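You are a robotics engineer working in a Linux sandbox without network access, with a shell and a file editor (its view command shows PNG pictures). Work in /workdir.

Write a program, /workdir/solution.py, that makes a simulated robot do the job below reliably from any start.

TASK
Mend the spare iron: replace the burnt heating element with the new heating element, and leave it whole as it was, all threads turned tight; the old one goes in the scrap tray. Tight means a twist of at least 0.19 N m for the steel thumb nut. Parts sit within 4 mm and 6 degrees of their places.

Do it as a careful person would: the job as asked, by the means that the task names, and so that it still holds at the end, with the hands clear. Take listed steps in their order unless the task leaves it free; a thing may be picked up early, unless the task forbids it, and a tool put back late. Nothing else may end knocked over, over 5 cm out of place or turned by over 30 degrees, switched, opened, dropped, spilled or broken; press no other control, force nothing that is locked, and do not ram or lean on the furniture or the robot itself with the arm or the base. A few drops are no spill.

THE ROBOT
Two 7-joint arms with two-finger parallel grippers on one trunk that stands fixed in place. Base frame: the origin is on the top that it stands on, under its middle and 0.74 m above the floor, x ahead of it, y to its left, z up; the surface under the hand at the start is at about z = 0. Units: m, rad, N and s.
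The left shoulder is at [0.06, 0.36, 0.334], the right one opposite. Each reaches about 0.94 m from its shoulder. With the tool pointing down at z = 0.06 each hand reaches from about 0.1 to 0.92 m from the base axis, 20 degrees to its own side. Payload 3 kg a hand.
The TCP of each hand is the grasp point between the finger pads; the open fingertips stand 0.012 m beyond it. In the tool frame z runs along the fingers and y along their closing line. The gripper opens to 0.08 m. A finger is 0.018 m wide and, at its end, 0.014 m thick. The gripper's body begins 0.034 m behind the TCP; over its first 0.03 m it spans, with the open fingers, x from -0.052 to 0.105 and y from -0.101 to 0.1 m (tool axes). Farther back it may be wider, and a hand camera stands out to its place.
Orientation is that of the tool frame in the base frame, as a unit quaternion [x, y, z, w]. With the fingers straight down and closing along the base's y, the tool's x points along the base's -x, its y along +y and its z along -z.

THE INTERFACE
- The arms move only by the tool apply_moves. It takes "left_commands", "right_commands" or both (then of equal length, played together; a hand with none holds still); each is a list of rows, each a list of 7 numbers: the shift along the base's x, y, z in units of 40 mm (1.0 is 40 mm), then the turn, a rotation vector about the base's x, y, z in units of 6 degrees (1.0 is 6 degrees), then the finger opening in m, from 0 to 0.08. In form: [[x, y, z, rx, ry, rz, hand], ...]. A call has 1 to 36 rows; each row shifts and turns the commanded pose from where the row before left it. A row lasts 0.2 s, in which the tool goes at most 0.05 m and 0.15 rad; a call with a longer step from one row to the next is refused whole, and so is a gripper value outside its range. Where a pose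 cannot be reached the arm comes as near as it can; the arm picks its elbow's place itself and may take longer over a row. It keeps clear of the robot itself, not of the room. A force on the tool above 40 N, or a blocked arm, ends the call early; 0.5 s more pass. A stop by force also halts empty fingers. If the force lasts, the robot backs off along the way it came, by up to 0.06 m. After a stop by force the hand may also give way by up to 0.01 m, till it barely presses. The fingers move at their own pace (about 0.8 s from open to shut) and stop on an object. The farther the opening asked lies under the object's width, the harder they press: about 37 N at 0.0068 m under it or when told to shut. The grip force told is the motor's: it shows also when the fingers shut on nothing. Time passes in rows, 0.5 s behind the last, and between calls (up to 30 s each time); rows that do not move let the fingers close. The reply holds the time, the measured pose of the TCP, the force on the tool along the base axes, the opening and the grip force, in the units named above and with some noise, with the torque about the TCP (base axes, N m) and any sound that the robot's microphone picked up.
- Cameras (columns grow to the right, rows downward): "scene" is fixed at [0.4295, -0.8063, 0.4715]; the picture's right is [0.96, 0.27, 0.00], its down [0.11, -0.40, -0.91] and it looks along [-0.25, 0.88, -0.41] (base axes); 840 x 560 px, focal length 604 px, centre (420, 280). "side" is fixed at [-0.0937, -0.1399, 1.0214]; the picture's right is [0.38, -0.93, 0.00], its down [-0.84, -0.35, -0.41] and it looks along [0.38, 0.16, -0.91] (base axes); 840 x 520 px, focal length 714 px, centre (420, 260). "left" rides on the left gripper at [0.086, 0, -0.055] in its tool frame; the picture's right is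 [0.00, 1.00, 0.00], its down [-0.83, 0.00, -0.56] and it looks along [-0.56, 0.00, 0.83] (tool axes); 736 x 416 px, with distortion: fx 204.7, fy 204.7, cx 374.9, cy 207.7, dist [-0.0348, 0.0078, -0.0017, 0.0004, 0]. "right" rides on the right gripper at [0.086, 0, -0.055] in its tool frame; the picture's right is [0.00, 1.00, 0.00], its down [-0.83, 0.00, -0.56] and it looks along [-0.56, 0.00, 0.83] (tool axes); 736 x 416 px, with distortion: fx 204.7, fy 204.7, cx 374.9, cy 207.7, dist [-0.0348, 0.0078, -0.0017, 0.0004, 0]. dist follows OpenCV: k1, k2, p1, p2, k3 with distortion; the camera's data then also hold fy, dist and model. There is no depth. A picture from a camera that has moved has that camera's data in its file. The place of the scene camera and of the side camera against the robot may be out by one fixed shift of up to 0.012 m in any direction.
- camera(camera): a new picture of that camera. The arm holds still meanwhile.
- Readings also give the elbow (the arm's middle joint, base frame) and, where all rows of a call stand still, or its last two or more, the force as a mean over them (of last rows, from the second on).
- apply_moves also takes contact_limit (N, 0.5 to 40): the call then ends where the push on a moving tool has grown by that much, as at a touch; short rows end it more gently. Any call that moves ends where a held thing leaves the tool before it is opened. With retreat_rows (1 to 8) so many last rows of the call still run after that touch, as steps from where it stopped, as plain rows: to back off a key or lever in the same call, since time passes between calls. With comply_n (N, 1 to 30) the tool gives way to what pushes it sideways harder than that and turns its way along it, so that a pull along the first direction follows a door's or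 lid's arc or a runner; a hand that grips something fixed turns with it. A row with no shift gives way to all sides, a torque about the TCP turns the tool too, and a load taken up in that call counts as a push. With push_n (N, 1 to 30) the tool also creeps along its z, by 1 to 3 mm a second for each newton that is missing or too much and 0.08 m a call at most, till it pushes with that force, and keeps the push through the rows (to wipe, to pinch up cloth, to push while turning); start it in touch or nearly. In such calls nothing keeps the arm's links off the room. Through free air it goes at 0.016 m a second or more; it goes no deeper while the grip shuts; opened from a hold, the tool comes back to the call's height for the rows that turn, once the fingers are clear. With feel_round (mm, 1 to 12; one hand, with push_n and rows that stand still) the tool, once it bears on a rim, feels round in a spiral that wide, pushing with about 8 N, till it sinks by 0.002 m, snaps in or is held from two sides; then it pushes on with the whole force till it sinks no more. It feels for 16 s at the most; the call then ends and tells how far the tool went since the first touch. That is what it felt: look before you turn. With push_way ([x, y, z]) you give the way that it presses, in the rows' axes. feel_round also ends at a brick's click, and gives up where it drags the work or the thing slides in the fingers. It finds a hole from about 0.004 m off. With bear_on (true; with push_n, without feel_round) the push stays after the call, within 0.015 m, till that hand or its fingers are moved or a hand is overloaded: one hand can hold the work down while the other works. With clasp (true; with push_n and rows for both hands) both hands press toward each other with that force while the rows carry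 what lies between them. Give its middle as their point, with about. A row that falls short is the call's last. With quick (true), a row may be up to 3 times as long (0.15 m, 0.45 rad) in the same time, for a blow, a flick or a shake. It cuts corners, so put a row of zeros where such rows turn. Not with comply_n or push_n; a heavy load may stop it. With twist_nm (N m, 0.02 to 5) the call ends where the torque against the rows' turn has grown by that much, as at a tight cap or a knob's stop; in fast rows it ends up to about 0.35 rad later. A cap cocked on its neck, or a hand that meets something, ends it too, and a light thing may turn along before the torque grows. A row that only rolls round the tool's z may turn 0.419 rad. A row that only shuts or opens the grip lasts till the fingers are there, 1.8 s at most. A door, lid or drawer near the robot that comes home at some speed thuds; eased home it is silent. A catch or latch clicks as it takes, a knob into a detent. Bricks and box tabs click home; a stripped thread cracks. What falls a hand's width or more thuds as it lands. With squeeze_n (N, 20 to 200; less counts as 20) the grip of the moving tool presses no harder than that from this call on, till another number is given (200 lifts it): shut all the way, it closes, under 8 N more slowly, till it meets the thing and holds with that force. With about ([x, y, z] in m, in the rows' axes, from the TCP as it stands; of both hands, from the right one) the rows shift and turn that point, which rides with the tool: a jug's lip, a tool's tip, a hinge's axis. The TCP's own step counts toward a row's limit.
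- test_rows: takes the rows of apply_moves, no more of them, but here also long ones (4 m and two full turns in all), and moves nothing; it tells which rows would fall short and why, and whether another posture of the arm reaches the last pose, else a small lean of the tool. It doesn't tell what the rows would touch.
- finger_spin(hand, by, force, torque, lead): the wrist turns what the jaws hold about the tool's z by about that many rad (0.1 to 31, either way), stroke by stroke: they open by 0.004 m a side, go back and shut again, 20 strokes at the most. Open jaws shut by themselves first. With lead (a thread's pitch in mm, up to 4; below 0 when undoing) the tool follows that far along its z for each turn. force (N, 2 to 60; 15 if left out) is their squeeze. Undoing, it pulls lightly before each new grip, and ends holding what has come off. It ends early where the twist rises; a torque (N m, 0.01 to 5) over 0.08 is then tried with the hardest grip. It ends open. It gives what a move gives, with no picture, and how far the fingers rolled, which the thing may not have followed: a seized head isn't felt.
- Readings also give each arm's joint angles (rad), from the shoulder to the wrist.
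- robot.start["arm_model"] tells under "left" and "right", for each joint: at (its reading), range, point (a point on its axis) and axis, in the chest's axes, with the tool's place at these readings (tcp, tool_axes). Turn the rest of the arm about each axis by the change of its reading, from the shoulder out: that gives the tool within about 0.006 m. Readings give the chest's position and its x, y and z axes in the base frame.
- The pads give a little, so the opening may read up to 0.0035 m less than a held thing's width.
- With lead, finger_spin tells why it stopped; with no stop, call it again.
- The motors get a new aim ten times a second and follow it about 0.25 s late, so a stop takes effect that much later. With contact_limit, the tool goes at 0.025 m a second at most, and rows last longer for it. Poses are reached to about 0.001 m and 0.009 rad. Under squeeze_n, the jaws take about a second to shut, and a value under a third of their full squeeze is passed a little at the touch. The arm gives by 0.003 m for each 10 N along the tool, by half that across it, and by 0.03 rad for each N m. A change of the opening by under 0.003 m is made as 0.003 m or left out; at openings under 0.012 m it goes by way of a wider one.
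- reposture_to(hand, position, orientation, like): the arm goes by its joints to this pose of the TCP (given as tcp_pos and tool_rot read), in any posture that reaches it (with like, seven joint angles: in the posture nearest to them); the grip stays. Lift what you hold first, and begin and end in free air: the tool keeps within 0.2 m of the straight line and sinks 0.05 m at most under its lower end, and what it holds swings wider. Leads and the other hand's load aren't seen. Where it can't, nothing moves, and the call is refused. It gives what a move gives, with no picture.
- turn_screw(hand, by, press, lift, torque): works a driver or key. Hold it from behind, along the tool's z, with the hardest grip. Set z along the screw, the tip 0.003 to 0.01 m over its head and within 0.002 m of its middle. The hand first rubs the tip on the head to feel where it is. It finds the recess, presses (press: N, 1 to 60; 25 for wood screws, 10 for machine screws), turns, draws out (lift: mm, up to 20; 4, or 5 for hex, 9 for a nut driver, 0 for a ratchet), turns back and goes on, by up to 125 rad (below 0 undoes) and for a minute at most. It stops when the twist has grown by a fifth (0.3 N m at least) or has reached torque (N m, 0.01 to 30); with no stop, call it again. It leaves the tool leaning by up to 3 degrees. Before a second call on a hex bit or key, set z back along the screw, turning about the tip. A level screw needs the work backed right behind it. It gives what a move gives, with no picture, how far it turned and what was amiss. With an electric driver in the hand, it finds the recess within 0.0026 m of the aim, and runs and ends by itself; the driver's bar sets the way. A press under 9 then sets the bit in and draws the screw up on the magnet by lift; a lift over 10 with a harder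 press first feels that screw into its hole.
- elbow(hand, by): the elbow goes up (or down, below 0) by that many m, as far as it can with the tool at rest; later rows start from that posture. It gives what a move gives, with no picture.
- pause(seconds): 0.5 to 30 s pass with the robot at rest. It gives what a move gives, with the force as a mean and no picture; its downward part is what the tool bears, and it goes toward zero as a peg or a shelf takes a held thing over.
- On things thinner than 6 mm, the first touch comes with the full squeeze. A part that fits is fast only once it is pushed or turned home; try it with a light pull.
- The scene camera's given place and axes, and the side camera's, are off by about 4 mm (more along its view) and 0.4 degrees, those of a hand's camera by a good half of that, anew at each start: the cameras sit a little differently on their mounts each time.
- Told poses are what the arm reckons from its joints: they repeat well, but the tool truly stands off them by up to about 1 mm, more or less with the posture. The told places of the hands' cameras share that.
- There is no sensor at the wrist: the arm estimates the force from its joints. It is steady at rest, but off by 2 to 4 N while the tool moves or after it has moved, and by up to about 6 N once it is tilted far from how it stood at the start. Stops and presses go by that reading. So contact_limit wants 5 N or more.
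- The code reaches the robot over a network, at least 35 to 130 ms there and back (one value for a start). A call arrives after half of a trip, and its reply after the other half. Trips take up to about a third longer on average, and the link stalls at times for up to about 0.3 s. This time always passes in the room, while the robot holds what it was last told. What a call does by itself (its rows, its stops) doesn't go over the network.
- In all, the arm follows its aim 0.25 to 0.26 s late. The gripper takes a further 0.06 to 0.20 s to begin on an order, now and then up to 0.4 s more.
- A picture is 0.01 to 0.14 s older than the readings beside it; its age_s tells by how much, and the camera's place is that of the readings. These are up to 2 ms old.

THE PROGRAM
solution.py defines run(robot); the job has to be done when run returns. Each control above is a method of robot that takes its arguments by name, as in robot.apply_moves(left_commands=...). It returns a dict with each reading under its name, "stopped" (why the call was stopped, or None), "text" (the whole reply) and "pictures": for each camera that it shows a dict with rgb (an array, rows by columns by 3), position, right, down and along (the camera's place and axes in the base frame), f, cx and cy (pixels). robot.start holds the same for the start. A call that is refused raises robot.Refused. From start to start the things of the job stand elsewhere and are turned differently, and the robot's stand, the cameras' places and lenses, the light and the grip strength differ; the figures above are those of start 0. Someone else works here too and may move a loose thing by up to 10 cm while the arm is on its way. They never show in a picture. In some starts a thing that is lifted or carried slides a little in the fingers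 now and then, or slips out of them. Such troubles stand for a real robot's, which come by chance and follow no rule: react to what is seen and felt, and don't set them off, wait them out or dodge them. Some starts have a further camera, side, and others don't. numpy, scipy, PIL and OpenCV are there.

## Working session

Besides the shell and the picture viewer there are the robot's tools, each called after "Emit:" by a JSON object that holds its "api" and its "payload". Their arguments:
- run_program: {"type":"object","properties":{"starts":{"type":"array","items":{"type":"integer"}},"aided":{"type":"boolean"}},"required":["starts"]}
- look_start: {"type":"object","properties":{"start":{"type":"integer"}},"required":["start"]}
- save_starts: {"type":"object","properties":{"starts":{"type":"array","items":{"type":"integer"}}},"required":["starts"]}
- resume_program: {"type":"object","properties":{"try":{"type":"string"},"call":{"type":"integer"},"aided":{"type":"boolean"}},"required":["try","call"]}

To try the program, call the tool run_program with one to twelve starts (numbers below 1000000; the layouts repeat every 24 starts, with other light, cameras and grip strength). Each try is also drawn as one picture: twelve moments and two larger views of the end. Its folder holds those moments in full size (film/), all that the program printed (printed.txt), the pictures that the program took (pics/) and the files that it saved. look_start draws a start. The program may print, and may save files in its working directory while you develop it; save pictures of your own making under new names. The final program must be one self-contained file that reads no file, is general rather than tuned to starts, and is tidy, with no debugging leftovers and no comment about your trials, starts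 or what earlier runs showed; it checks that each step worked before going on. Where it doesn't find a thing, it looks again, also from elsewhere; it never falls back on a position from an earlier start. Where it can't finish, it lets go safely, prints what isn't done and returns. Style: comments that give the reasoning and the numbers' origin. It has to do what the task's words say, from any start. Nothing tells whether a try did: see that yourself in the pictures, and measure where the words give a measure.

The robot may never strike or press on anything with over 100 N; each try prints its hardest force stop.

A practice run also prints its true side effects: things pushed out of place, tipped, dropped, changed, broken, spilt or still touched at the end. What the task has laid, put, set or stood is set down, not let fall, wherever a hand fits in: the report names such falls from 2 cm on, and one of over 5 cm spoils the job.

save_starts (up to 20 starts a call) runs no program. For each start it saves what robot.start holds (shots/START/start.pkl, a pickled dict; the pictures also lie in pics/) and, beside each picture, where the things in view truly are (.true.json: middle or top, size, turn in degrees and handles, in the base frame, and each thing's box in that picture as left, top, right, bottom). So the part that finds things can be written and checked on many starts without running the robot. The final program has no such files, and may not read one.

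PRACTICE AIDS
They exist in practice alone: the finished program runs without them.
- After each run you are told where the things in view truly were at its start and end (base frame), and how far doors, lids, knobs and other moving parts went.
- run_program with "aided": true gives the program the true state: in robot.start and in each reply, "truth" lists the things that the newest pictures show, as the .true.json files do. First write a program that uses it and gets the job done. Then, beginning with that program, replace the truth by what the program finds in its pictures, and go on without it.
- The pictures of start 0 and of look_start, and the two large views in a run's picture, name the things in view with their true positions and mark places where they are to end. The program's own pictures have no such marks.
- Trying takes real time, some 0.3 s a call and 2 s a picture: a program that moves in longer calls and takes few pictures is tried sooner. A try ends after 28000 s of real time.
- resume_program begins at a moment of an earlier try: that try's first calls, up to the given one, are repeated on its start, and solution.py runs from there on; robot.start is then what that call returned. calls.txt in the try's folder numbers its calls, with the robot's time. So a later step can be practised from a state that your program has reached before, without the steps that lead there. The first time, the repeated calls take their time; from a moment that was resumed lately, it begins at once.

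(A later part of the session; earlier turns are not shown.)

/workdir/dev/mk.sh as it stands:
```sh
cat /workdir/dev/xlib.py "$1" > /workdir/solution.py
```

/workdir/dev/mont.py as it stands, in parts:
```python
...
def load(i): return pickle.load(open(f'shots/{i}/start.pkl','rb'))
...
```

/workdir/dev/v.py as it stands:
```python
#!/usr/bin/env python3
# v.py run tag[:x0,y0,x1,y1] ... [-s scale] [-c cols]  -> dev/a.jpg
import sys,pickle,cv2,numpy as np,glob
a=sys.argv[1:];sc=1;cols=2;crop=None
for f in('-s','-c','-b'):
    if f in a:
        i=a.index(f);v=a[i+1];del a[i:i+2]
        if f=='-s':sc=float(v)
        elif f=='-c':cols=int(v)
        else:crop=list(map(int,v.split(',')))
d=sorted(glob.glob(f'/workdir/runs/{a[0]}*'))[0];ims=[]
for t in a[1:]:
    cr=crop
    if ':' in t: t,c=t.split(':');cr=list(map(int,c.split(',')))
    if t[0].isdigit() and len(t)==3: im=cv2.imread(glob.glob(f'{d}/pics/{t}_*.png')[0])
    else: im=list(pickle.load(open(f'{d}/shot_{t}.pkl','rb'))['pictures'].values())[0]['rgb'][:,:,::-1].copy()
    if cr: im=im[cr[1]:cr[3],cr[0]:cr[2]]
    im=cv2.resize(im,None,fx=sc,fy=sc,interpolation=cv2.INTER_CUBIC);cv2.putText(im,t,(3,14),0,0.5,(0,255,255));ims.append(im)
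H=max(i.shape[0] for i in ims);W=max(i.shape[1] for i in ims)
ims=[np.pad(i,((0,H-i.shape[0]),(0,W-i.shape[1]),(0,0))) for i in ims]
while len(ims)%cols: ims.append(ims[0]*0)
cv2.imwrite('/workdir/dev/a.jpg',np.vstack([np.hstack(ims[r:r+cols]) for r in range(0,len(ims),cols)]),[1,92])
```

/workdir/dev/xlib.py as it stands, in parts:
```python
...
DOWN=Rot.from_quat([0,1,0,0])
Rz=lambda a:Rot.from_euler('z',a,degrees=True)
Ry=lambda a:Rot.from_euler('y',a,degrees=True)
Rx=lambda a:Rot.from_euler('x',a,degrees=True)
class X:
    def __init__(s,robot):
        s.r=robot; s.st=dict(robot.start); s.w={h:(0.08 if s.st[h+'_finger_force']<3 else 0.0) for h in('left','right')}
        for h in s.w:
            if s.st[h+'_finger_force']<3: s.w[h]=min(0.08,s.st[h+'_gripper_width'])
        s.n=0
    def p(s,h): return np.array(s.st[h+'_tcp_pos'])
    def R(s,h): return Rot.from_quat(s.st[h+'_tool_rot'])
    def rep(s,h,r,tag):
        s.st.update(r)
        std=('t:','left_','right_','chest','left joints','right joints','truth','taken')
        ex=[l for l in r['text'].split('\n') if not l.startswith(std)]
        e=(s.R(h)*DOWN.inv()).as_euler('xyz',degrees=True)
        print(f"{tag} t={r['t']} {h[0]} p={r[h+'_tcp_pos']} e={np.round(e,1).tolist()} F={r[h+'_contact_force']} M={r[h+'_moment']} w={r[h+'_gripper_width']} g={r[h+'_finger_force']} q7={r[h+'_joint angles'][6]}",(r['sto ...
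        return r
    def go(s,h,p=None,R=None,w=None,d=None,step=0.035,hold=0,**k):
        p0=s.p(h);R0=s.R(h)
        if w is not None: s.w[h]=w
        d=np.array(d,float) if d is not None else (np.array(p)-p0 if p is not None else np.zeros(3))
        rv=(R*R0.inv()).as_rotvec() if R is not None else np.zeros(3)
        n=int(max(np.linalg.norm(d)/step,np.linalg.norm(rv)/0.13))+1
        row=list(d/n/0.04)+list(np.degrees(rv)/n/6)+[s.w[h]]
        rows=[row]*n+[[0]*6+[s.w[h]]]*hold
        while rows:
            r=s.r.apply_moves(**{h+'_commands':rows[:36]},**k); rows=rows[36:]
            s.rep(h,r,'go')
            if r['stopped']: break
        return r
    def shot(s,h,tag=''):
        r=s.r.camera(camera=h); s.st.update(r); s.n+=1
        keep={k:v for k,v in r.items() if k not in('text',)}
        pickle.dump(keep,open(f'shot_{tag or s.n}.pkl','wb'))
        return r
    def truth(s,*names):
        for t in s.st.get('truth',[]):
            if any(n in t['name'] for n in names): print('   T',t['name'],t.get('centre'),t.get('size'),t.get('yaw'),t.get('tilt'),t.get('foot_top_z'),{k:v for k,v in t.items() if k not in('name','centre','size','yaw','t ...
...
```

View /workdir/dev/a.jpg

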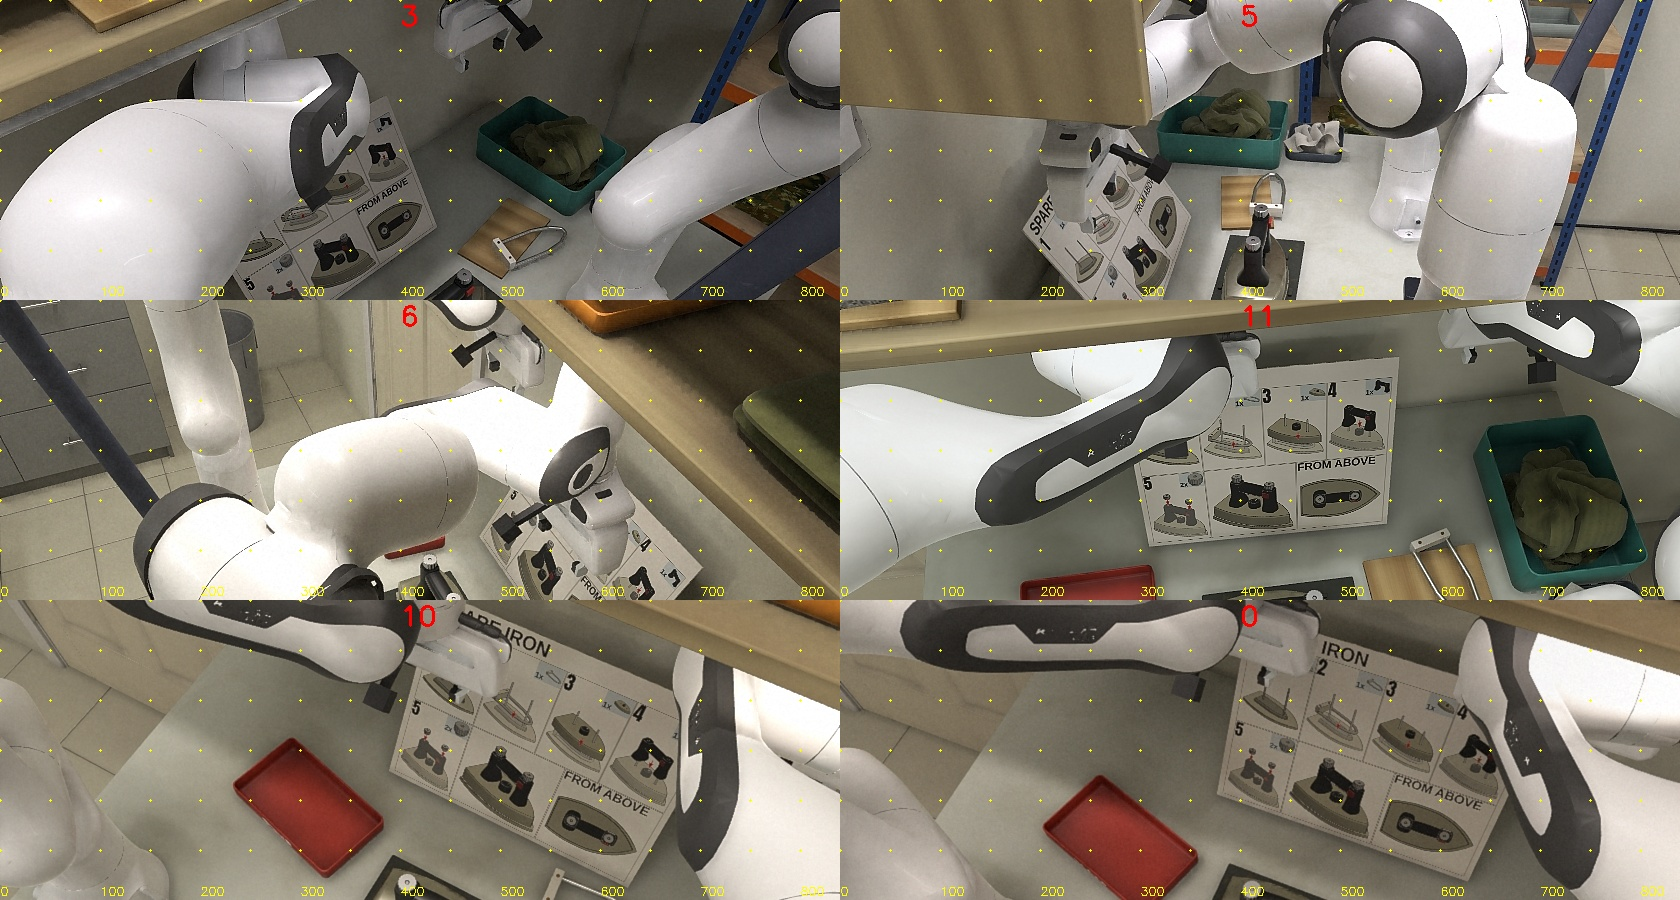

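```bash
cd /workdir
sed -i "s/keep={k:v for k,v in r.items() if k not in('text',)}/keep={k:v for k,v in s.st.items() if k not in('text','arm_model')}/" dev/xlib.py
python3 - <<'E'
s=open('dev/xlib.py').read()
s=s.replace("            if r['stopped']: break\n","            if r['stopped'] and 'as much as was asked' not in r['stopped'] and not k: raise SystemExit('stopped')\n            if r['stopped']: break\n")
open('dev/xlib.py','w').write(s)
E
cat > dev/e4.py <<'E'
def run(robot):
    x=X(robot); L='left'
    x.go('right',[0.38,-0.42,0.30],DOWN)
    x.go(L,[0.36,0.0,0.30],DOWN)
    x.go(L,[0.40,-0.03,0.33],Rz(-45)*DOWN)
    x.go(L,[0.42,-0.03,0.36],Rz(-30)*Ry(-60)*DOWN);x.shot(L,'u0')
    x.go(L,[0.45,0.05,0.40],Rz(-10)*Ry(-75)*DOWN);x.shot(L,'u1')
    x.go(L,[0.50,0.15,0.38],Rz(0)*Ry(-70)*DOWN);x.shot(L,'u2')
E
sh dev/mk.sh dev/e4.py
```

```text
(no output)
```

Emit:
{"api": "run_program", "payload": {"starts": [0]}}

```text
start 0: the program ran to its end; ended at 11 s after 9 calls; force stops 0; side effects: none; picture: runs/007_start0/film.png
truly, at the start (base frame, m): heating element middle [0.257, -0.294, 0.019], turned 140.0 degrees; iron cover middle [0.235, -0.047, 0.044], turned -90.0 degrees; iron handle middle [0.235, -0.041, 0.089], turned -90.0 degrees; steel thumb nut middle [0.235, 0.008, 0.134], turned -90.0 degrees; steel thumb nut middle [0.235, -0.09, 0.134], turned -90.0 degrees; scrap top [0.274, 0.247, 0.004], turned -108.0 degrees; spare iron leaflet middle [0.516, -0.062, 0.133], turned -89.0 degrees; spare part board middle [0.291, -0.321, 0.004], turned -92.0 degrees; scrap tray middle [0.274, 0.247, 0.015], turned -108.0 degrees; spare iron sole middle [0.235, -0.05, 0.074], turned -90.0 degrees; repair mat middle [0.235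, -0.05, 0.008], turned -90.0 degrees
truly, at the end (base frame, m): heating element middle [0.257, -0.294, 0.019], turned 140.0 degrees; iron cover middle [0.235, -0.047, 0.044], turned -90.0 degrees; iron handle middle [0.235, -0.041, 0.089], turned -90.0 degrees; steel thumb nut middle [0.235, 0.008, 0.134], turned -90.0 degrees; steel thumb nut middle [0.235, -0.09, 0.134], turned -90.0 degrees; scrap top [0.274, 0.247, 0.004], turned -108.0 degrees; olive t-shirt middle [0.373, -0.546, 0.049], its own corners (two of the hem, then the upper outer ends) [[0.39, -0.625, 0.006], [0.361, -0.53, 0.005], [0.481, -0.617, 0.017], [0.317, -0.61, 0.005]], the middle of its top edge [0.41, -0.463, 0.011], 11% lying open; tee tub middle [0.39, -0.545, 0.04], turned -90.0 degrees; spare part board middle [0.291, -0.321, 0.004], turned -92.0 degrees; spare iron leaflet middle [0.516, -0.062, 0.133], turned -89.0 degrees; pressing cloth middle [0.168, -0.563, 0.023], its own corners [[0.121, -0.641, 0.026], [0.22, -0.636, 0.01], [0.213, -0.489, 0.03], [0.079, -0.504, 0.029]], 31% lying open; cloth dish middle [0.17, -0.57, 0.013], turned -90.0 degrees; scrap tray middle [0.274, 0.247, 0.015], turned -108.0 degrees
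go t=2.0 r p=[0.3794, -0.4204, 0.2996] e=[0.1, 0.0, 0.0] F=[-2.6, 1.8, -0.5] M=[-0.23, -0.16, 0.13] w=0.08 g=0.0 q7=-0.099  
go t=3.5 l p=[0.3592, 0.0, 0.3001] e=[0.1, 0.0, 0.0] F=[0.0, 1.0, 0.8] M=[-0.43, 0.03, -0.12] w=0.08 g=0.1 q7=0.817  
go t=5.5 l p=[0.4008, -0.0299, 0.3309] e=[-0.1, -0.0, -44.9] F=[-0.2, -0.7, 0.0] M=[-0.13, -0.1, -0.11] w=0.08 g=0.1 q7=0.045  
go t=7.9 l p=[0.4193, -0.0301, 0.3594] e=[-0.3, -59.9, -29.9] F=[1.3, -1.3, 0.2] M=[0.21, -0.15, 0.31] w=0.08 g=0.0 q7=0.871  
go t=9.6 l p=[0.4502, 0.0502, 0.4004] e=[0.3, -75.1, -10.3] F=[2.6, -2.0, 0.2] M=[0.19, -0.12, 0.58] w=0.08 g=0.0 q7=1.023  
go t=11.1 l p=[0.5005, 0.1498, 0.3795] e=[-0.2, -70.0, 0.3] F=[1.6, -2.2, -0.7] M=[0.17, -0.29, 0.66] w=0.08 g=0.0 q7=0.948
```

```bash
cd /workdir; python3 dev/v.py 007 u0 u1 u2 -c 2
```

```text
(no output)
```

View /workdir/dev/a.jpg

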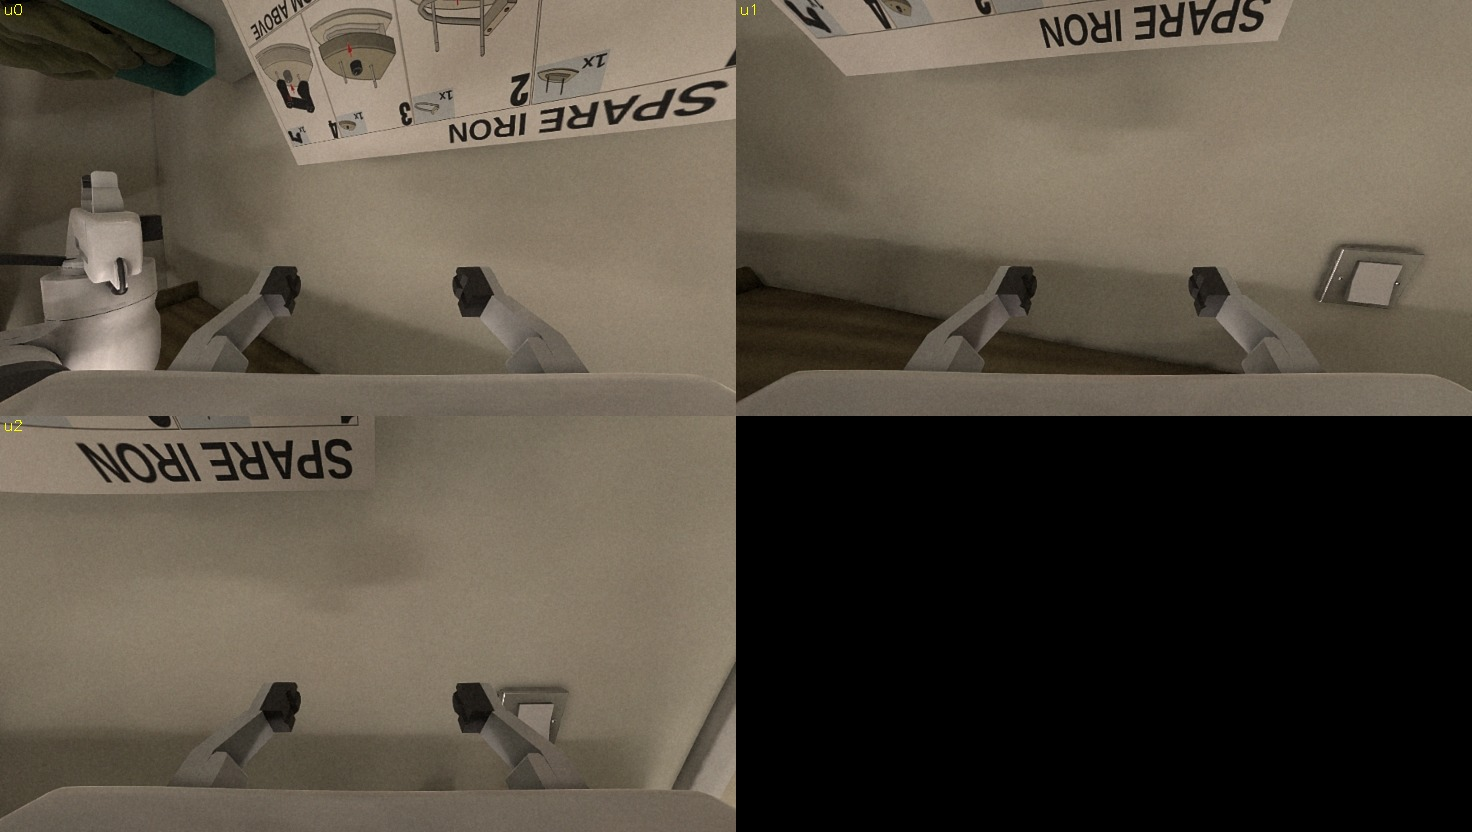

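```bash
cd /workdir; cat > dev/geo.py <<'E'
import pickle,cv2,numpy as np,json,glob
def proj(c,P):
    d=np.asarray(P,float)-c['position'];z=d@c['along'];x=d@c['right']/z;y=d@c['down']/z
    if 'dist' in c:
        k1,k2,p1,p2,k3=c['dist'];r2=x*x+y*y;f=1+k1*r2+k2*r2**2+k3*r2**3
        x,y=x*f+2*p1*x*y+p2*(r2+2*x*x),y*f+p1*(r2+2*y*y)+2*p2*x*y
    return np.stack([c['cx']+c['f']*x,c['cy']+c.get('fy',c['f'])*y],-1)
def ray(c,u,v):
    K=np.array([[c['f'],0,c['cx']],[0,c.get('fy',c['f']),c['cy']],[0,0,1]])
    x,y=cv2.undistortPointsIter(np.array([[[u,v]]],float),K,np.array(c.get('dist',np.zeros(5))),None,None,(3,50,1e-9)).ravel()
    d=c['along']+x*c['right']+y*c['down'];return d/np.linalg.norm(d)
def onz(c,u,v,z):
    d=ray(c,u,v);return c['position']+d*(z-c['position'][2])/d[2]
def tri(obs):
    A=np.zeros((3,3));b=np.zeros(3)
    for c,u,v in obs:
        d=ray(c,u,v);M=np.eye(3)-np.outer(d,d);A+=M;b+=M@c['position']
    return np.linalg.solve(A,b)
def start(i): return pickle.load(open(f'/workdir/shots/{i}/start.pkl','rb'))
def things(i): return {t['name']:t for f in glob.glob(f'/workdir/shots/{i}/pics/*.true.json') for t in json.load(open(f))['things']}
def shot(run,tag):
    d=sorted(glob.glob(f'/workdir/runs/{run}*'))[0]
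    r=pickle.load(open(f'{d}/shot_{tag}.pkl','rb'));c=list(r['pictures'].values())[0];c['rep']=r;return c
E
cat > dev/shelf.py <<'E'
from geo import *
obs={3:[(100,75),(300,12)],5:[(305,124),(303,5)],6:[(560,55),(830,285)],11:[(5,66),(600,12)],10:[(800,80),(600,5)],0:[(830,72),(650,2)]}
A=[];b=[]
for i,ps in obs.items():
    c=start(i)['pictures']['side'];o=np.array(things(i)['repair mat']['centre']);o[2]=0
    for u,v in ps:
        d=ray(c,u,v);p=c['position']-o;n=np.array([d[2],-d[0]]);n/=np.linalg.norm(n);A.append(n);b.append(n@p[[0,2]])
s=np.linalg.lstsq(A,b,rcond=None)[0];print('shelf lower front edge x,z (iron frame)',s,np.round(np.array(A)@s-b,3))
c=start(5)['pictures']['side'];print('shelf end',onz(c,305,124,s[1])-[0.335,-0.1,0])
u1,u2=shot('007','u1'),shot('007','u2')
print('switch corner',tri([(u1,1424-736,255),(u2,568,690-416)]),tri([(u1,1340-736,244),(u2,497,688-416)]))
for u,v in[(1150-736,352),(900-736,315)]:
    d=ray(u1,u,v);print('shelf/wall',u1['position']+d*(0.645-u1['position'][0])/d[0])
E
cd dev; python3 shelf.py
```

```text
shelf lower front edge x,z (iron frame) [-0.03264079  0.73503666] [-0.005 -0.017 -0.023  0.009  0.009  0.019  0.006 -0.     0.002 -0.001
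 -0.003  0.005]
shelf end [-0.05971441  0.76318871  0.73503666]
switch corner [0.64510315 0.40104304 0.46574319] [0.62503879 0.29251539 0.44900218]
shelf/wall [0.645      0.08969368 0.70551818]
shelf/wall [ 0.645      -0.50069164  0.73584471]
```

```bash
cd /workdir; sed -n 54,64p runs/006_start0/calls.txt; cat > dev/e5.py <<'E'
def run(robot):
    x=X(robot); L='left'
    print(robot.start['text'])
    x.shot('side','s');x.shot('scene','c')
    x.go('right',[0.33,-0.25,0.35],DOWN)
    x.go('right',[0.33,-0.15,0.40],Rz(90)*Ry(-60)*DOWN);x.shot('right','r')
E
sh dev/mk.sh dev/e5.py
```

```text
54 440.6 s camera
55 442.1 s apply_moves
56 442.2 s camera
57 444.4 s apply_moves
58 447.0 s apply_moves
59 447.1 s camera
60 449.5 s apply_moves
61 452.6 s apply_moves
62 453.5 s apply_moves
63 453.6 s camera
64 455.1 s apply_moves
```

Emit:
{"api": "resume_program", "payload": {"try": "runs/006_start0", "call": 61}}

```text
start 0: the program ran to its end; ended at 458 s after 5 calls; force stops 0; side effects: si handle is still touched; picture: runs/008_start0/film.png
truly, at the start (base frame, m): heating element middle [0.257, -0.294, 0.019], turned 140.0 degrees; iron cover middle [0.235, -0.047, 0.044], turned -90.0 degrees; iron handle middle [0.235, -0.041, 0.089], turned -90.0 degrees; steel thumb nut middle [0.235, 0.008, 0.134], turned -90.0 degrees; steel thumb nut middle [0.235, -0.09, 0.134], turned -90.0 degrees; scrap top [0.274, 0.247, 0.004], turned -108.0 degrees; spare iron leaflet middle [0.516, -0.062, 0.133], turned -89.0 degrees; spare part board middle [0.291, -0.321, 0.004], turned -92.0 degrees; scrap tray middle [0.274, 0.247, 0.015], turned -108.0 degrees; spare iron sole middle [0.235, -0.05, 0.074], turned -90.0 degrees; repair mat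 middle [0.235, -0.05, 0.008], turned -90.0 degrees
truly, at the end (base frame, m): heating element middle [0.257, -0.294, 0.019], turned 140.0 degrees; iron cover middle [0.235, -0.047, 0.044], turned -90.0 degrees; iron handle middle [0.5, 0.348, 0.217], turned -90.0 degrees; steel thumb nut middle [0.451, 0.48, 0.009], turned -95.0 degrees; steel thumb nut middle [0.511, 0.479, 0.009], turned 72.0 degrees; scrap top [0.274, 0.247, 0.004], turned -108.0 degrees; scrap tray middle [0.274, 0.247, 0.015], turned -108.0 degrees; spare iron leaflet middle [0.516, -0.062, 0.133], turned -89.0 degrees; spare iron sole middle [0.235, -0.05, 0.075], turned -90.0 degrees; repair mat middle [0.235, -0.05, 0.008], turned -90.0 degrees; spare part board middle [0.291, -0.321, 0.004], turned -92.0 degrees
truly, parts that move: door lever turns from 0 (shut) to 40 (open) degrees: -0 at the start, -0 to -0 on the way, -0 at the end
t: 452.6
left_tcp_pos: [0.4997, 0.348, 0.2415]
left_tool_rot: [0.709, 0.705, -0.004, -0.001]
left_contact_force: [0.6, -0.1, -1.0]
left_moment: [-0.23, 0.08, -0.08]
left_gripper_width: 0.0301
left_finger_force: 37.0
left_joint angles: [0.401, -0.202, -0.377, 2.538, -0.099, 0.803, -1.475]
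left_elbow: [0.0821, 0.384, 0.659]
right_tcp_pos: [0.3991, -0.4195, 0.3792]
right_tool_rot: [0.0, 1.0, 0.0, 0.0]
right_contact_force: [-2.5, 0.4, -1.4]
right_moment: [-0.15, -0.18, 0.06]
right_gripper_width: 0.08
right_finger_force: 0.0
right_joint angles: [-0.01, -0.684, -0.138, 2.576, -0.093, 1.248, -0.089]
right_elbow: [-0.0769, -0.37, 0.6311]
left joints allow a turn about the tool's z of: [2.793, -3.665]
the left forearm leant on something, up to 104 N
chest position: [-0.0001, 0.0001, 0.334]
chest axes: [[1.0, 0.0, 0.0], [0.0, 1.0, 0.0], [0.0, 0.0, 1.0]]
hardest press of base, trunk or arm so far: 86 N
stops so far: 1
stopped in row 8 (left hand): the arm was blocked (forearm on something outside); the commanded pose is now the measured one
go t=454.6 r p=[0.3298, -0.2508, 0.3492] e=[-0.2, -0.1, 0.0] F=[-0.6, -1.2, -0.2] M=[0.0, -0.03, -0.13] w=0.08 g=0.0 q7=0.255  hardest press of base, trunk or arm so far: 86 N | stops so far: 1
go t=458.2 r p=[0.3302, -0.1503, 0.4008] e=[0.0, -59.7, 90.3] F=[-1.3, 0.3, 0.9] M=[-0.32, -0.13, 0.0] w=0.08 g=0.1 q7=-1.297  hardest press of base, trunk or arm so far: 86 N | stops so far: 1
```

```bash
cd /workdir; python3 dev/v.py 008 s c r -c 2 -s 0.9
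```

```text
(no output)
```

View /workdir/dev/a.jpg

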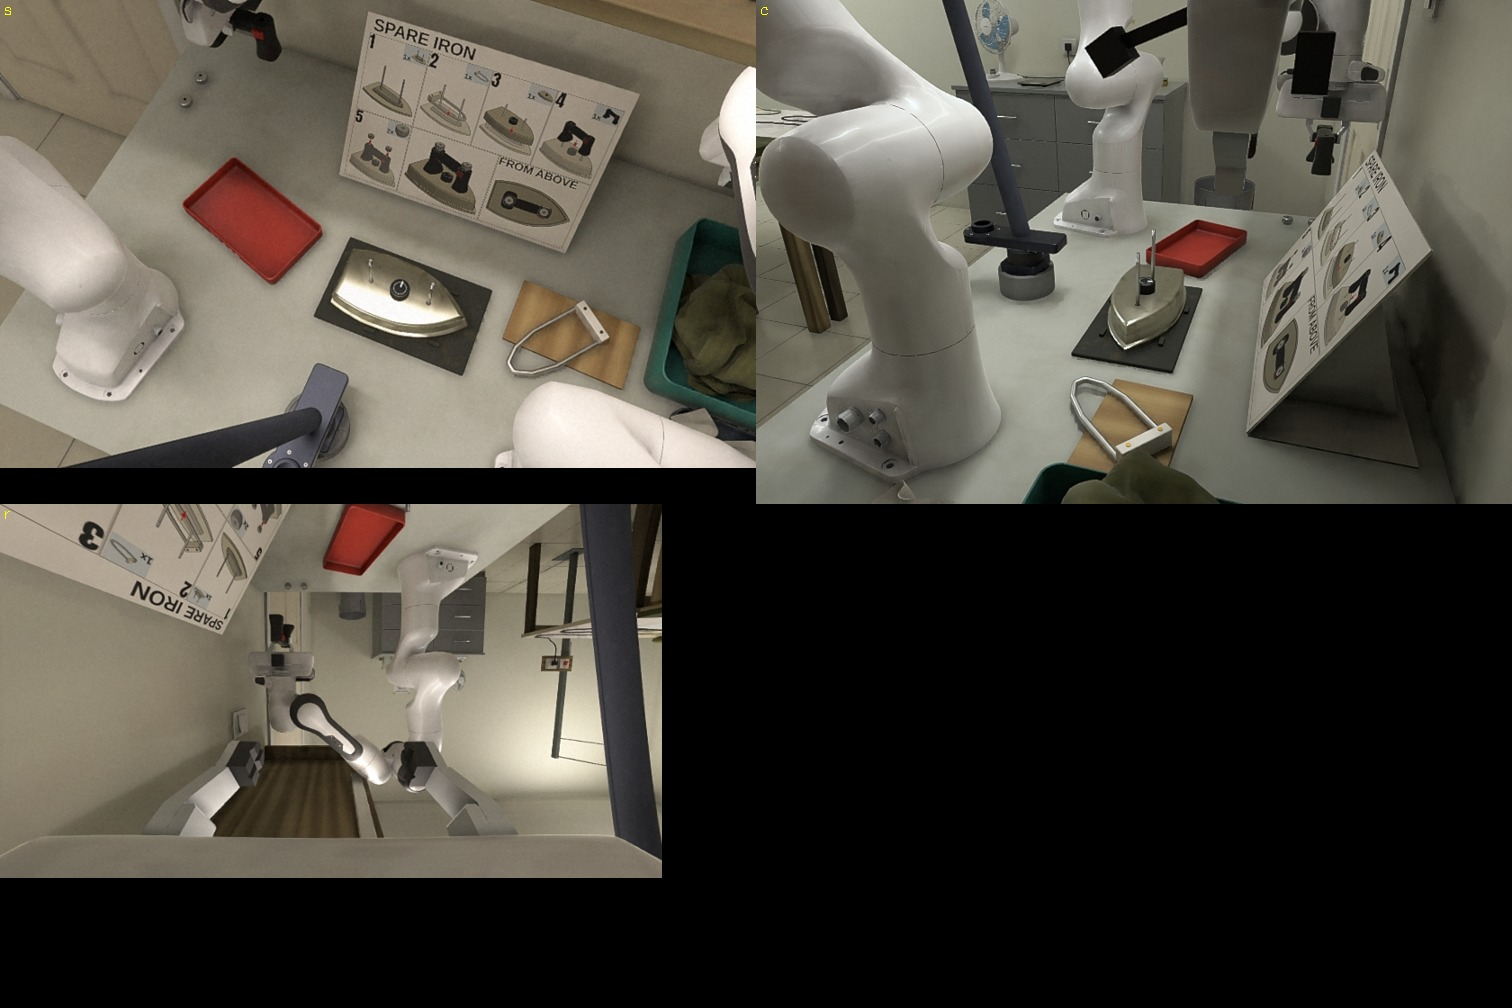

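```bash
cd /workdir; python3 - <<'E'
import sys;sys.path.insert(0,'dev')
from geo import *
a=shot('008','r')['rgb'][230:380,260:460,::-1];a=cv2.resize(a,None,fx=4,fy=4,interpolation=cv2.INTER_CUBIC)
b=start(3)['pictures']['side']['rgb'][:150,:250,::-1];b=cv2.resize(b,None,fx=4,fy=4,interpolation=cv2.INTER_CUBIC)
cv2.imwrite('dev/a.jpg',np.hstack([np.clip(a*1.5,0,255),np.clip(b*1.4,0,255)]))
E
```

```text
[ WARN:0@0.072] global loadsave.cpp:1063 imwrite_ Unsupported depth image for selected encoder is fallbacked to CV_8U.
```

View /workdir/dev/a.jpg

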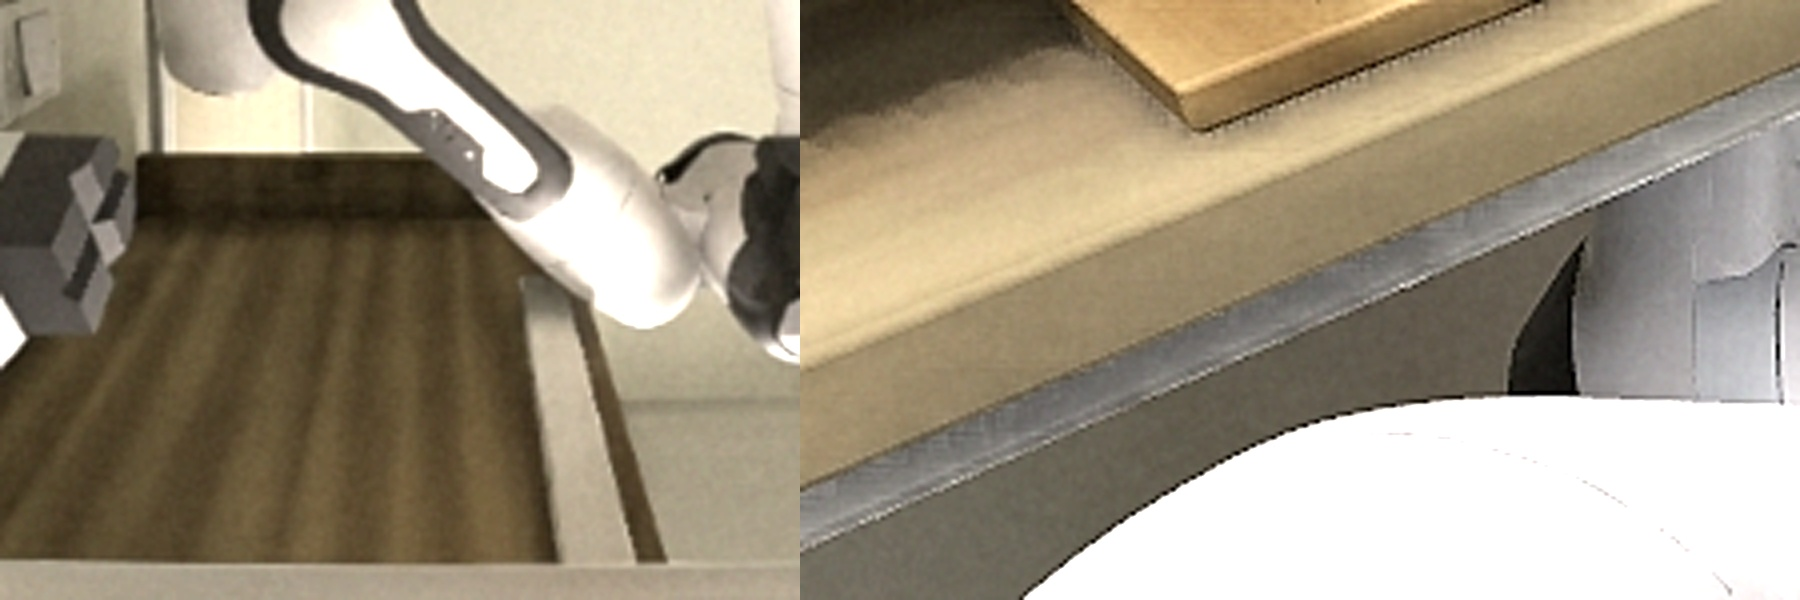

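```bash
cd /workdir/dev; cat > kin.py <<'E'
import numpy as np
from scipy.spatial.transform import Rotation as Rot
class Kin:
    def __init__(s,m,chest=(0,0,0.334)):
        s.at=np.array(m['at']);s.rng=np.array(m['range']);s.pt=np.array(m['point'])+chest;s.ax=np.array(m['axis']);s.ax/=np.linalg.norm(s.ax,axis=1)[:,None]
        s.tcp=np.array(m['tcp'])+chest;s.R=np.array(m['tool_axes']).T
    def fk(s,q):
        R=np.eye(3);t=np.zeros(3);P=[];A=[]
        for i in range(7):
            P.append(R@s.pt[i]+t);A.append(R@s.ax[i])
            r=Rot.from_rotvec(s.ax[i]*(q[i]-s.at[i])).as_matrix()
            t=t+R@(s.pt[i]-r@s.pt[i]);R=R@r
        return R@s.tcp+t,R@s.R,np.array(P),np.array(A)
E
cat > shelf.py <<'E'
from geo import *
from kin import *
r=shot('008','r');s3=start(3)['pictures']['side']
def line(obs):
    A=[];b=[]
    for c,u,v in obs:
        d=ray(c,u,v);p=c['position'];n=np.array([d[2],-d[0]]);n/=np.linalg.norm(n);A.append(n);b.append(n@p[[0,2]])
    s=np.linalg.lstsq(A,b,rcond=None)[0];return s.round(3),np.round(np.array(A)@s-b,3)
R=lambda u,v:(r,260+u/4,230+v/4);S=lambda u,v:(s3,(u-800)/4,v/4)
print('rail low front',line([R(572,300),R(635,560),S(800,550),S(1800,112)]))
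print('shelf low front',line([R(590,305),R(667,560),S(800,490),S(1800,68)]))
k=Kin(start(0)['arm_model']['left'])
q=[0.401, -0.202, -0.377, 2.538, -0.099, 0.803, -1.475]
p,Rm,P,A=k.fk(q);print(p,P.round(3),A.round(3))
w=P[4];a=A[4]
f0=w+a*0.384 if (w+a*.384)[2]>w[2] else w-a*.384
print('forearm axis from',f0,'to',w)
for i in range(24):
  s=start(i);ox=things(i)['iron cover']['centre'][0]
  o=[]
  for h in('left','right'):
    k=Kin(s['arm_model'][h]);p,Rm,P,A=k.fk(k.at);w=P[4];a=A[4];f0=w+a*0.384 if (w+a*.384)[2]>w[2] else w-a*.384
    pts=f0+(w-f0)*np.linspace(0,1,50)[:,None]
    dx=np.maximum(0,ox-0.235+0.25-pts[:,0]);dz=np.maximum(0,0.70-pts[:,2]);o.append(np.hypot(dx,dz).min().round(3))
  print(i,o,end=';')
E
python3 shelf.py | sed 's/np.float64//g'
```

```text
rail low front (array([0.243, 0.694]), array([ 0.001, -0.001, -0.   ,  0.   ]))
shelf low front (array([0.223, 0.714]), array([-0.,  0.,  0., -0.]))
[0.4989831  0.34821911 0.24071786] [[0.06  0.36  0.334]
 [0.06  0.36  0.334]
 [0.002 0.385 0.644]
 [0.083 0.383 0.659]
 [0.413 0.358 0.448]
 [0.413 0.358 0.448]
 [0.5   0.348 0.341]] [[ 0.     0.    -1.   ]
 [ 0.39   0.921  0.   ]
 [ 0.185 -0.078 -0.98 ]
 [ 0.031  0.997 -0.074]
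 [-0.71   0.074  0.701]
 [ 0.1    0.995 -0.003]
 [ 0.009  0.003  1.   ]]
forearm axis from [0.14077729 0.38588221 0.71753719] to [0.41324712 0.3575286  0.44844193]
0 [(0.072), (0.072)];1 [(0.072), (0.122)];2 [(0.055), (0.083)];3 [(0.071), (0.073)];4 [(0.067), (0.081)];5 [(0.091), (0.062)];6 [(0.069), (0.121)];7 [(0.056), (0.165)];8 [(0.071), (0.06)];9 [(0.055), (0.087)];10 [(0.071), (0.067)];11 [(0.055), (0.065)];12 [(0.053), (0.073)];13 [(0.067), (0.097)];14 [(0.08), (0.104)];15 [(0.087), (0.098)];16 [(0.087), (0.076)];17 [(0.081), (0.108)];18 [(0.111), (0.104)];19 [(0.059), (0.076)];20 [(0.075), (0.114)];21 [(0.072), (0.072)];22 [(0.054), (0.086)];23 [(0.092), (0.066)];
```

```bash
cd /workdir/dev
cat > map.py <<'E'
import numpy as np
L1=np.hypot(.316,.0825);L2=np.hypot(.384,.0825)
def clear(tcp,ox,sy=0.36):
    S=np.array([.06,sy,.334]);h=np.array([tcp[0]-.06,tcp[1]-sy]);r=np.linalg.norm(h);h/=r
    w=np.array([r-.088,tcp[2]+.207-.334]);d=np.linalg.norm(w)
    if d<.2125 or d>L1+L2: return -1
    a=np.arctan2(w[1],w[0])+np.arccos((L1**2+d*d-L2**2)/(2*L1*d));e=L1*np.array([np.cos(a),np.sin(a)])
    b=np.arctan2(*(e-w)[::-1])-np.arctan2(.0825,.384);f=w+.384*np.array([np.cos(b),np.sin(b)])
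    pts=f+(w-f)*np.linspace(0,1,30)[:,None];X=.06+pts[:,0]*h[0];Z=.334+pts[:,1]
    return min(np.hypot(np.maximum(0,ox+cx-X),np.maximum(0,cz-Z)).min() for cx,cz in[(-.012,.714),(.008,.694)])
print(clear([.5,.348,.2415],.235),clear([.51,.48,.0135],.235),clear([.45,.48,.0135],.235))
for z in(0.015,0.06,0.15,0.25):
    print('z',z,' y=',' '.join(f'{y:5.2f}' for y in np.arange(.5,-.46,-.08)))
    for x in np.arange(.6,.19,-.05):
        print(f'   x={x:.2f} ',' '.join(f'{1000*clear([x,y,z],.235):5.0f}'.replace('-1000','    .') for y in np.arange(.5,-.46,-.08)))
E
python3 map.py
```

```text
0.05562232415018688 0.09806703630403657 0.09159734537956599
z 0.015  y=  0.50  0.42  0.34  0.26  0.18  0.10  0.02 -0.06 -0.14 -0.22 -0.30 -0.38
   x=0.60    117   113   112   114   120   130   145   169   207   292     .     .
   x=0.55    105   102   101   103   107   116   129   149   179   232     .     .
   x=0.50     96    94    93    95    98   105   116   133   159   200   295     .
   x=0.45     91    89    89    90    92    97   106   121   144   178   241     .
   x=0.40     88    88    88    88    89    92    99   112   132   162   214     .
   x=0.35     89    91    91    90    88    89    94   105   124   152   197   305
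   x=0.30     93     .     .     .    90    88    93   105   123   150   190   267
   x=0.25      .     .     .     .     .    94   102   114   131   154   190   254
   x=0.20      .     .     .     .     .   111   120   131   145   166   197   252
z 0.06  y=  0.50  0.42  0.34  0.26  0.18  0.10  0.02 -0.06 -0.14 -0.22 -0.30 -0.38
   x=0.60     84    80    79    82    88    98   114   139   176   253     .     .
   x=0.55     71    68    67    69    74    83    97   118   149   200     .     .
   x=0.50     61    58    58    59    64    72    84   102   128   169   255     .
   x=0.45     54    51    51    52    56    63    73    89   113   148   209     .
   x=0.40     48    47    46    47    50    56    65    79   100   132   183     .
   x=0.35     46    44    44    45    47    53    62    76    96   124   169   264
   x=0.30      .     .     .     .    56    63    71    83   100   125   163   236
   x=0.25      .     .     .     .     .    81    88    99   112   133   165   225
   x=0.20      .     .     .     .     .   100   106   115   128   147   174   225
z 0.15  y=  0.50  0.42  0.34  0.26  0.18  0.10  0.02 -0.06 -0.14 -0.22 -0.30 -0.38
   x=0.60     32    27    27    29    35    46    63    88   126   201     .     .
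   x=0.55     18    15    14    16    22    31    45    66    98   150     .     .
   x=0.50     18    22    23    20    16    19    31    50    77   119   203     .
   x=0.45     37    44    45    41    34    32    31    40    62    98   159     .
   x=0.40     69    81    84    76    62    48    44    48    60    87   136     .
   x=0.35    108     .     .   119    95    75    61    59    70    87   125   214
   x=0.30      .     .     .     .   133   102    84    76    80    97   125   191
   x=0.25      .     .     .     .     .   128   105    95    95   107   133   184
   x=0.20      .     .     .     .     .     .   125   114   113   121   143   187
z 0.25  y=  0.50  0.42  0.34  0.26  0.18  0.10  0.02 -0.06 -0.14 -0.22 -0.30 -0.38
   x=0.60      5     6     6     8     5     6    23    48    89   184     .     .
   x=0.55     23    27    28    25    21    17    16    26    59   115     .     .
   x=0.50     49    55    57    52    44    35    28    29    41    82   188     .
   x=0.45     80    90    92    85    72    57    45    40    45    66   128     .
   x=0.40    115   130   133   124   105    84    66    55    54    68   106     .
   x=0.35    155   174   178   166   141   112    89    74    68    74   102   206
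   x=0.30    195     .     .     .   179   141   112    93    85    86   106   168
   x=0.25      .     .     .     .   214   168   133   112   102   101   114   161
   x=0.20      .     .     .     .     .   190   151   130   120   118   126   166
```

```bash
cd /workdir; python3 - <<'E'
s=open('dev/xlib.py').read()
s=s.replace("class X:",open('dev/kin.py').read()+'''
def shelf(k,q,ox):
    p,Rm,P,A=k.fk(q);w=P[4];a=A[4];f=w+a*0.384*np.sign(a@(P[3]-w));pts=f+(w-f)*np.linspace(0,1,40)[:,None]
    c=min(np.hypot(np.maximum(0,ox+cx-pts[:,0]),np.maximum(0,cz-pts[:,2])).min() for cx,cz in[(-.012,.714),(.008,.694)])
    u=w-P[0];u/=np.linalg.norm(u);up=np.array([0,0,1.])-u*u[2];up/=np.linalg.norm(up);e=P[3]-P[0]
    return round(c*1000),round(np.degrees(np.arctan2(e@np.cross(u,up),e@up)))
class X:''')
s=s.replace("        s.n=0\n","        s.n=0; s.ox=0.235; s.k={h:Kin(MODEL[h]) for h in MODEL}\n")
s=s.replace("q7={r[h+'_joint angles'][6]}\"","q={r[h+'_joint angles'] if s.q else ''} sh={shelf(s.k[h],r[h+'_joint angles'],s.ox)}\"")
s=s.replace("class X:\n","class X:\n    q=False\n")
import pickle
s=s.replace("class Kin:","MODEL="+repr(pickle.load(open('shots/0/start.pkl','rb'))['arm_model'])+"\nclass Kin:")
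s=s.replace("std=('t:',","std=('hardest','stops so','t:',")
open('dev/xlib.py','w').write(s)
E
cat > dev/e6.py <<'E'
def run(robot):
    x=X(robot); L='left'; x.q=True; x.w[L]=0.0
    x.go(L,d=[0,0,0])
    print(robot.test_rows(left_commands=[[2,5,0,0,0,0,0]]))
    r=x.rep(L,robot.elbow(hand=L,by=-0.06),'elbow');print(r['left_elbow'])
    x.go(L,d=[0,0,0],hold=10)
    for p in([0.28,0.08,0.23],[0.33,0.2,0.22],[0.37,0.3,0.21],[0.40,0.37,0.2]): x.go(L,p)
    r=x.rep(L,robot.elbow(hand=L,by=-0.06),'elbow');print(r['left_elbow'])
    for p in([0.42,0.37,0.18],[0.45,0.37,0.17],[0.48,0.37,0.15],[0.50,0.37,0.13],[0.53,0.37,0.12],[0.53,0.37,0.10],[0.53,0.37,0.08]):
        r=x.go(L,p)
        if shelf(x.k[L],r['left_joint angles'],0.235)[0]<75: x.rep(L,robot.elbow(hand=L,by=-0.05),'elbow')
    x.shot(L,'hlow')
    x.go(L,d=[0,0,-0.03],contact_limit=6); x.go(L,w=0.08); x.go(L,d=[0,0,0.06]); x.shot(L,'hpark'); x.truth('handle')
E
sh dev/mk.sh dev/e6.py
```

```text
(no output)
```

Emit:
{"api": "resume_program", "payload": {"try": "runs/006_start0", "call": 59, "aided": true}}

```text
start 0: the program ran to its end; ended at 471 s after 22 calls; force stops 0; side effects: none; picture: runs/009_start0/film.png
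truly, at the start (base frame, m): heating element middle [0.257, -0.294, 0.019], turned 140.0 degrees; iron cover middle [0.235, -0.047, 0.044], turned -90.0 degrees; iron handle middle [0.235, -0.041, 0.089], turned -90.0 degrees; steel thumb nut middle [0.235, 0.008, 0.134], turned -90.0 degrees; steel thumb nut middle [0.235, -0.09, 0.134], turned -90.0 degrees; scrap top [0.274, 0.247, 0.004], turned -108.0 degrees; spare iron leaflet middle [0.516, -0.062, 0.133], turned -89.0 degrees; spare part board middle [0.291, -0.321, 0.004], turned -92.0 degrees; scrap tray middle [0.274, 0.247, 0.015], turned -108.0 degrees; spare iron sole middle [0.235, -0.05, 0.074], turned -90.0 degrees; repair mat middle [0.235, -0.05, 0.008], turned -90.0 degrees
truly, at the end (base frame, m): heating element middle [0.257, -0.294, 0.019], turned 140.0 degrees; iron cover middle [0.235, -0.047, 0.044], turned -90.0 degrees; iron handle middle [0.531, 0.37, 0.037], turned -90.0 degrees; steel thumb nut middle [0.451, 0.48, 0.009], turned -95.0 degrees; steel thumb nut middle [0.511, 0.479, 0.009], turned 72.0 degrees; scrap top [0.274, 0.247, 0.004], turned -108.0 degrees; scrap tray middle [0.274, 0.247, 0.015], turned -108.0 degrees; olive t-shirt middle [0.373, -0.546, 0.049], its own corners (two of the hem, then the upper outer ends) [[0.39, -0.625, 0.006], [0.361, -0.53, 0.005], [0.481, -0.617, 0.017], [0.317, -0.61, 0.005]], the middle of its top edge [0.41, -0.463, 0.011], 11% lying open; tee tub middle [0.39, -0.545, 0.04], turned -90.0 degrees; spare part board middle [0.291, -0.321, 0.004], turned -92.0 degrees; spare iron leaflet middle [0.516, -0.062, 0.133], turned -89.0 degrees; door lever middle [0.672, 0.762, 0.281], turned to -0.0 degrees (shut 0.0, open 40.0);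 pressing cloth middle [0.168, -0.563, 0.023], its own corners [[0.121, -0.641, 0.026], [0.22, -0.636, 0.01], [0.213, -0.489, 0.03], [0.079, -0.504, 0.029]], 31% lying open
truly, parts that move: door lever turns from 0 (shut) to 40 (open) degrees: -0 at the start, -0 to -0 on the way, -0 at the end
68, 0.382, 0.717, -1.869] sh=(123, 15)  
elbow t=459.9 l p=[0.4003, 0.3696, 0.2001] e=[-0.2, 0.1, -89.7] F=[-0.6, -0.4, -1.7] M=[-0.17, 0.02, -0.14] w=0.0301 g=37.4 q=[-1.014, -0.775, 1.107, 2.817, 0.869, 0.958, -2.22] sh=(155, 40)  
[0.02, 0.1561, 0.586]
go t=460.6 l p=[0.4203, 0.3697, 0.1799] e=[-0.1, 0.2, -89.8] F=[-2.0, -1.3, -1.6] M=[-0.14, -0.06, -0.12] w=0.0301 g=36.9 q=[-1.124, -0.67, 1.229, 2.77, 0.88, 0.857, -2.218] sh=(127, 36)  
go t=461.6 l p=[0.4499, 0.3707, 0.1704] e=[-0.1, 0.1, -89.8] F=[-0.9, 0.0, -1.3] M=[-0.37, 0.01, 0.0] w=0.0301 g=37.0 q=[-1.274, -0.583, 1.358, 2.69, 0.848, 0.794, -2.196] sh=(94, 33)  
go t=462.6 l p=[0.4797, 0.37, 0.15] e=[-0.1, 0.1, -89.8] F=[-0.7, 0.6, 0.0] M=[-0.41, -0.09, -0.09] w=0.0301 g=37.3 q=[-1.503, -0.511, 1.581, 2.604, 0.831, 0.719, -2.176] sh=(64, 29)  
elbow t=463.8 l p=[0.4792, 0.3701, 0.1496] e=[-0.1, 0.1, -89.8] F=[-0.5, 0.0, -0.6] M=[-0.33, -0.01, -0.12] w=0.0301 g=37.2 q=[-1.51, -0.78, 1.585, 2.573, 1.077, 0.922, -2.332] sh=(115, 45)  
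go t=464.6 l p=[0.5001, 0.3702, 0.1293] e=[-0.1, 0.2, -89.7] F=[-1.4, -1.0, -0.2] M=[-0.13, -0.21, -0.07] w=0.0301 g=37.1 q=[-1.641, -0.777, 1.714, 2.505, 1.107, 0.885, -2.339] sh=(116, 44)  
go t=465.4 l p=[0.5305, 0.3698, 0.121] e=[-0.1, 0.1, -89.8] F=[-1.9, -0.8, -0.3] M=[-0.14, -0.37, 0.07] w=0.0301 g=37.3 q=[-1.754, -0.815, 1.798, 2.405, 1.121, 0.904, -2.334] sh=(129, 45)  
go t=466.2 l p=[0.5293, 0.3697, 0.0998] e=[-0.1, 0.2, -89.8] F=[-0.1, 0.1, -0.7] M=[-0.28, -0.04, 0.11] w=0.0301 g=37.6 q=[-1.801, -0.829, 1.869, 2.4, 1.168, 0.869, -2.36] sh=(140, 45)  
go t=467.0 l p=[0.5301, 0.3706, 0.0796] e=[-0.1, 0.1, -89.7] F=[0.5, -1.4, -0.8] M=[-0.05, 0.04, -0.06] w=0.0301 g=36.5 q=[-1.852, -0.848, 1.937, 2.386, 1.215, 0.843, -2.384] sh=(152, 45)  
go t=468.9 l p=[0.5312, 0.3706, 0.0619] e=[-0.1, 0.2, -89.8] F=[0.2, -0.8, 1.6] M=[-0.19, -0.07, -0.1] w=0.0301 g=36.4 q=[-1.895, -0.873, 1.993, 2.368, 1.257, 0.822, -2.407] sh=(164, 45) stopped in row 1 (left hand): the force on the tool changed by as much as was asked; the c 
go t=470.1 l p=[0.5306, 0.3703, 0.0619] e=[-0.1, 0.2, -89.7] F=[-0.3, -0.5, 1.4] M=[-0.28, -0.05, -0.06] w=0.08 g=0.1 q=[-1.892, -0.871, 1.993, 2.37, 1.257, 0.82, -2.407] sh=(164, 45)  
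go t=471.1 l p=[0.5297, 0.3698, 0.1224] e=[0.0, 0.2, -89.8] F=[0.6, 0.4, -0.5] M=[-0.38, 0.01, -0.13] w=0.08 g=0.0 q=[-1.756, -0.792, 1.801, 2.41, 1.101, 0.887, -2.325] sh=(123, 44)  
   T iron handle [0.531, 0.37, 0.037] [0.135, 0.055, 0.074] -90.0 0 [0.0, 0.074] {}
```

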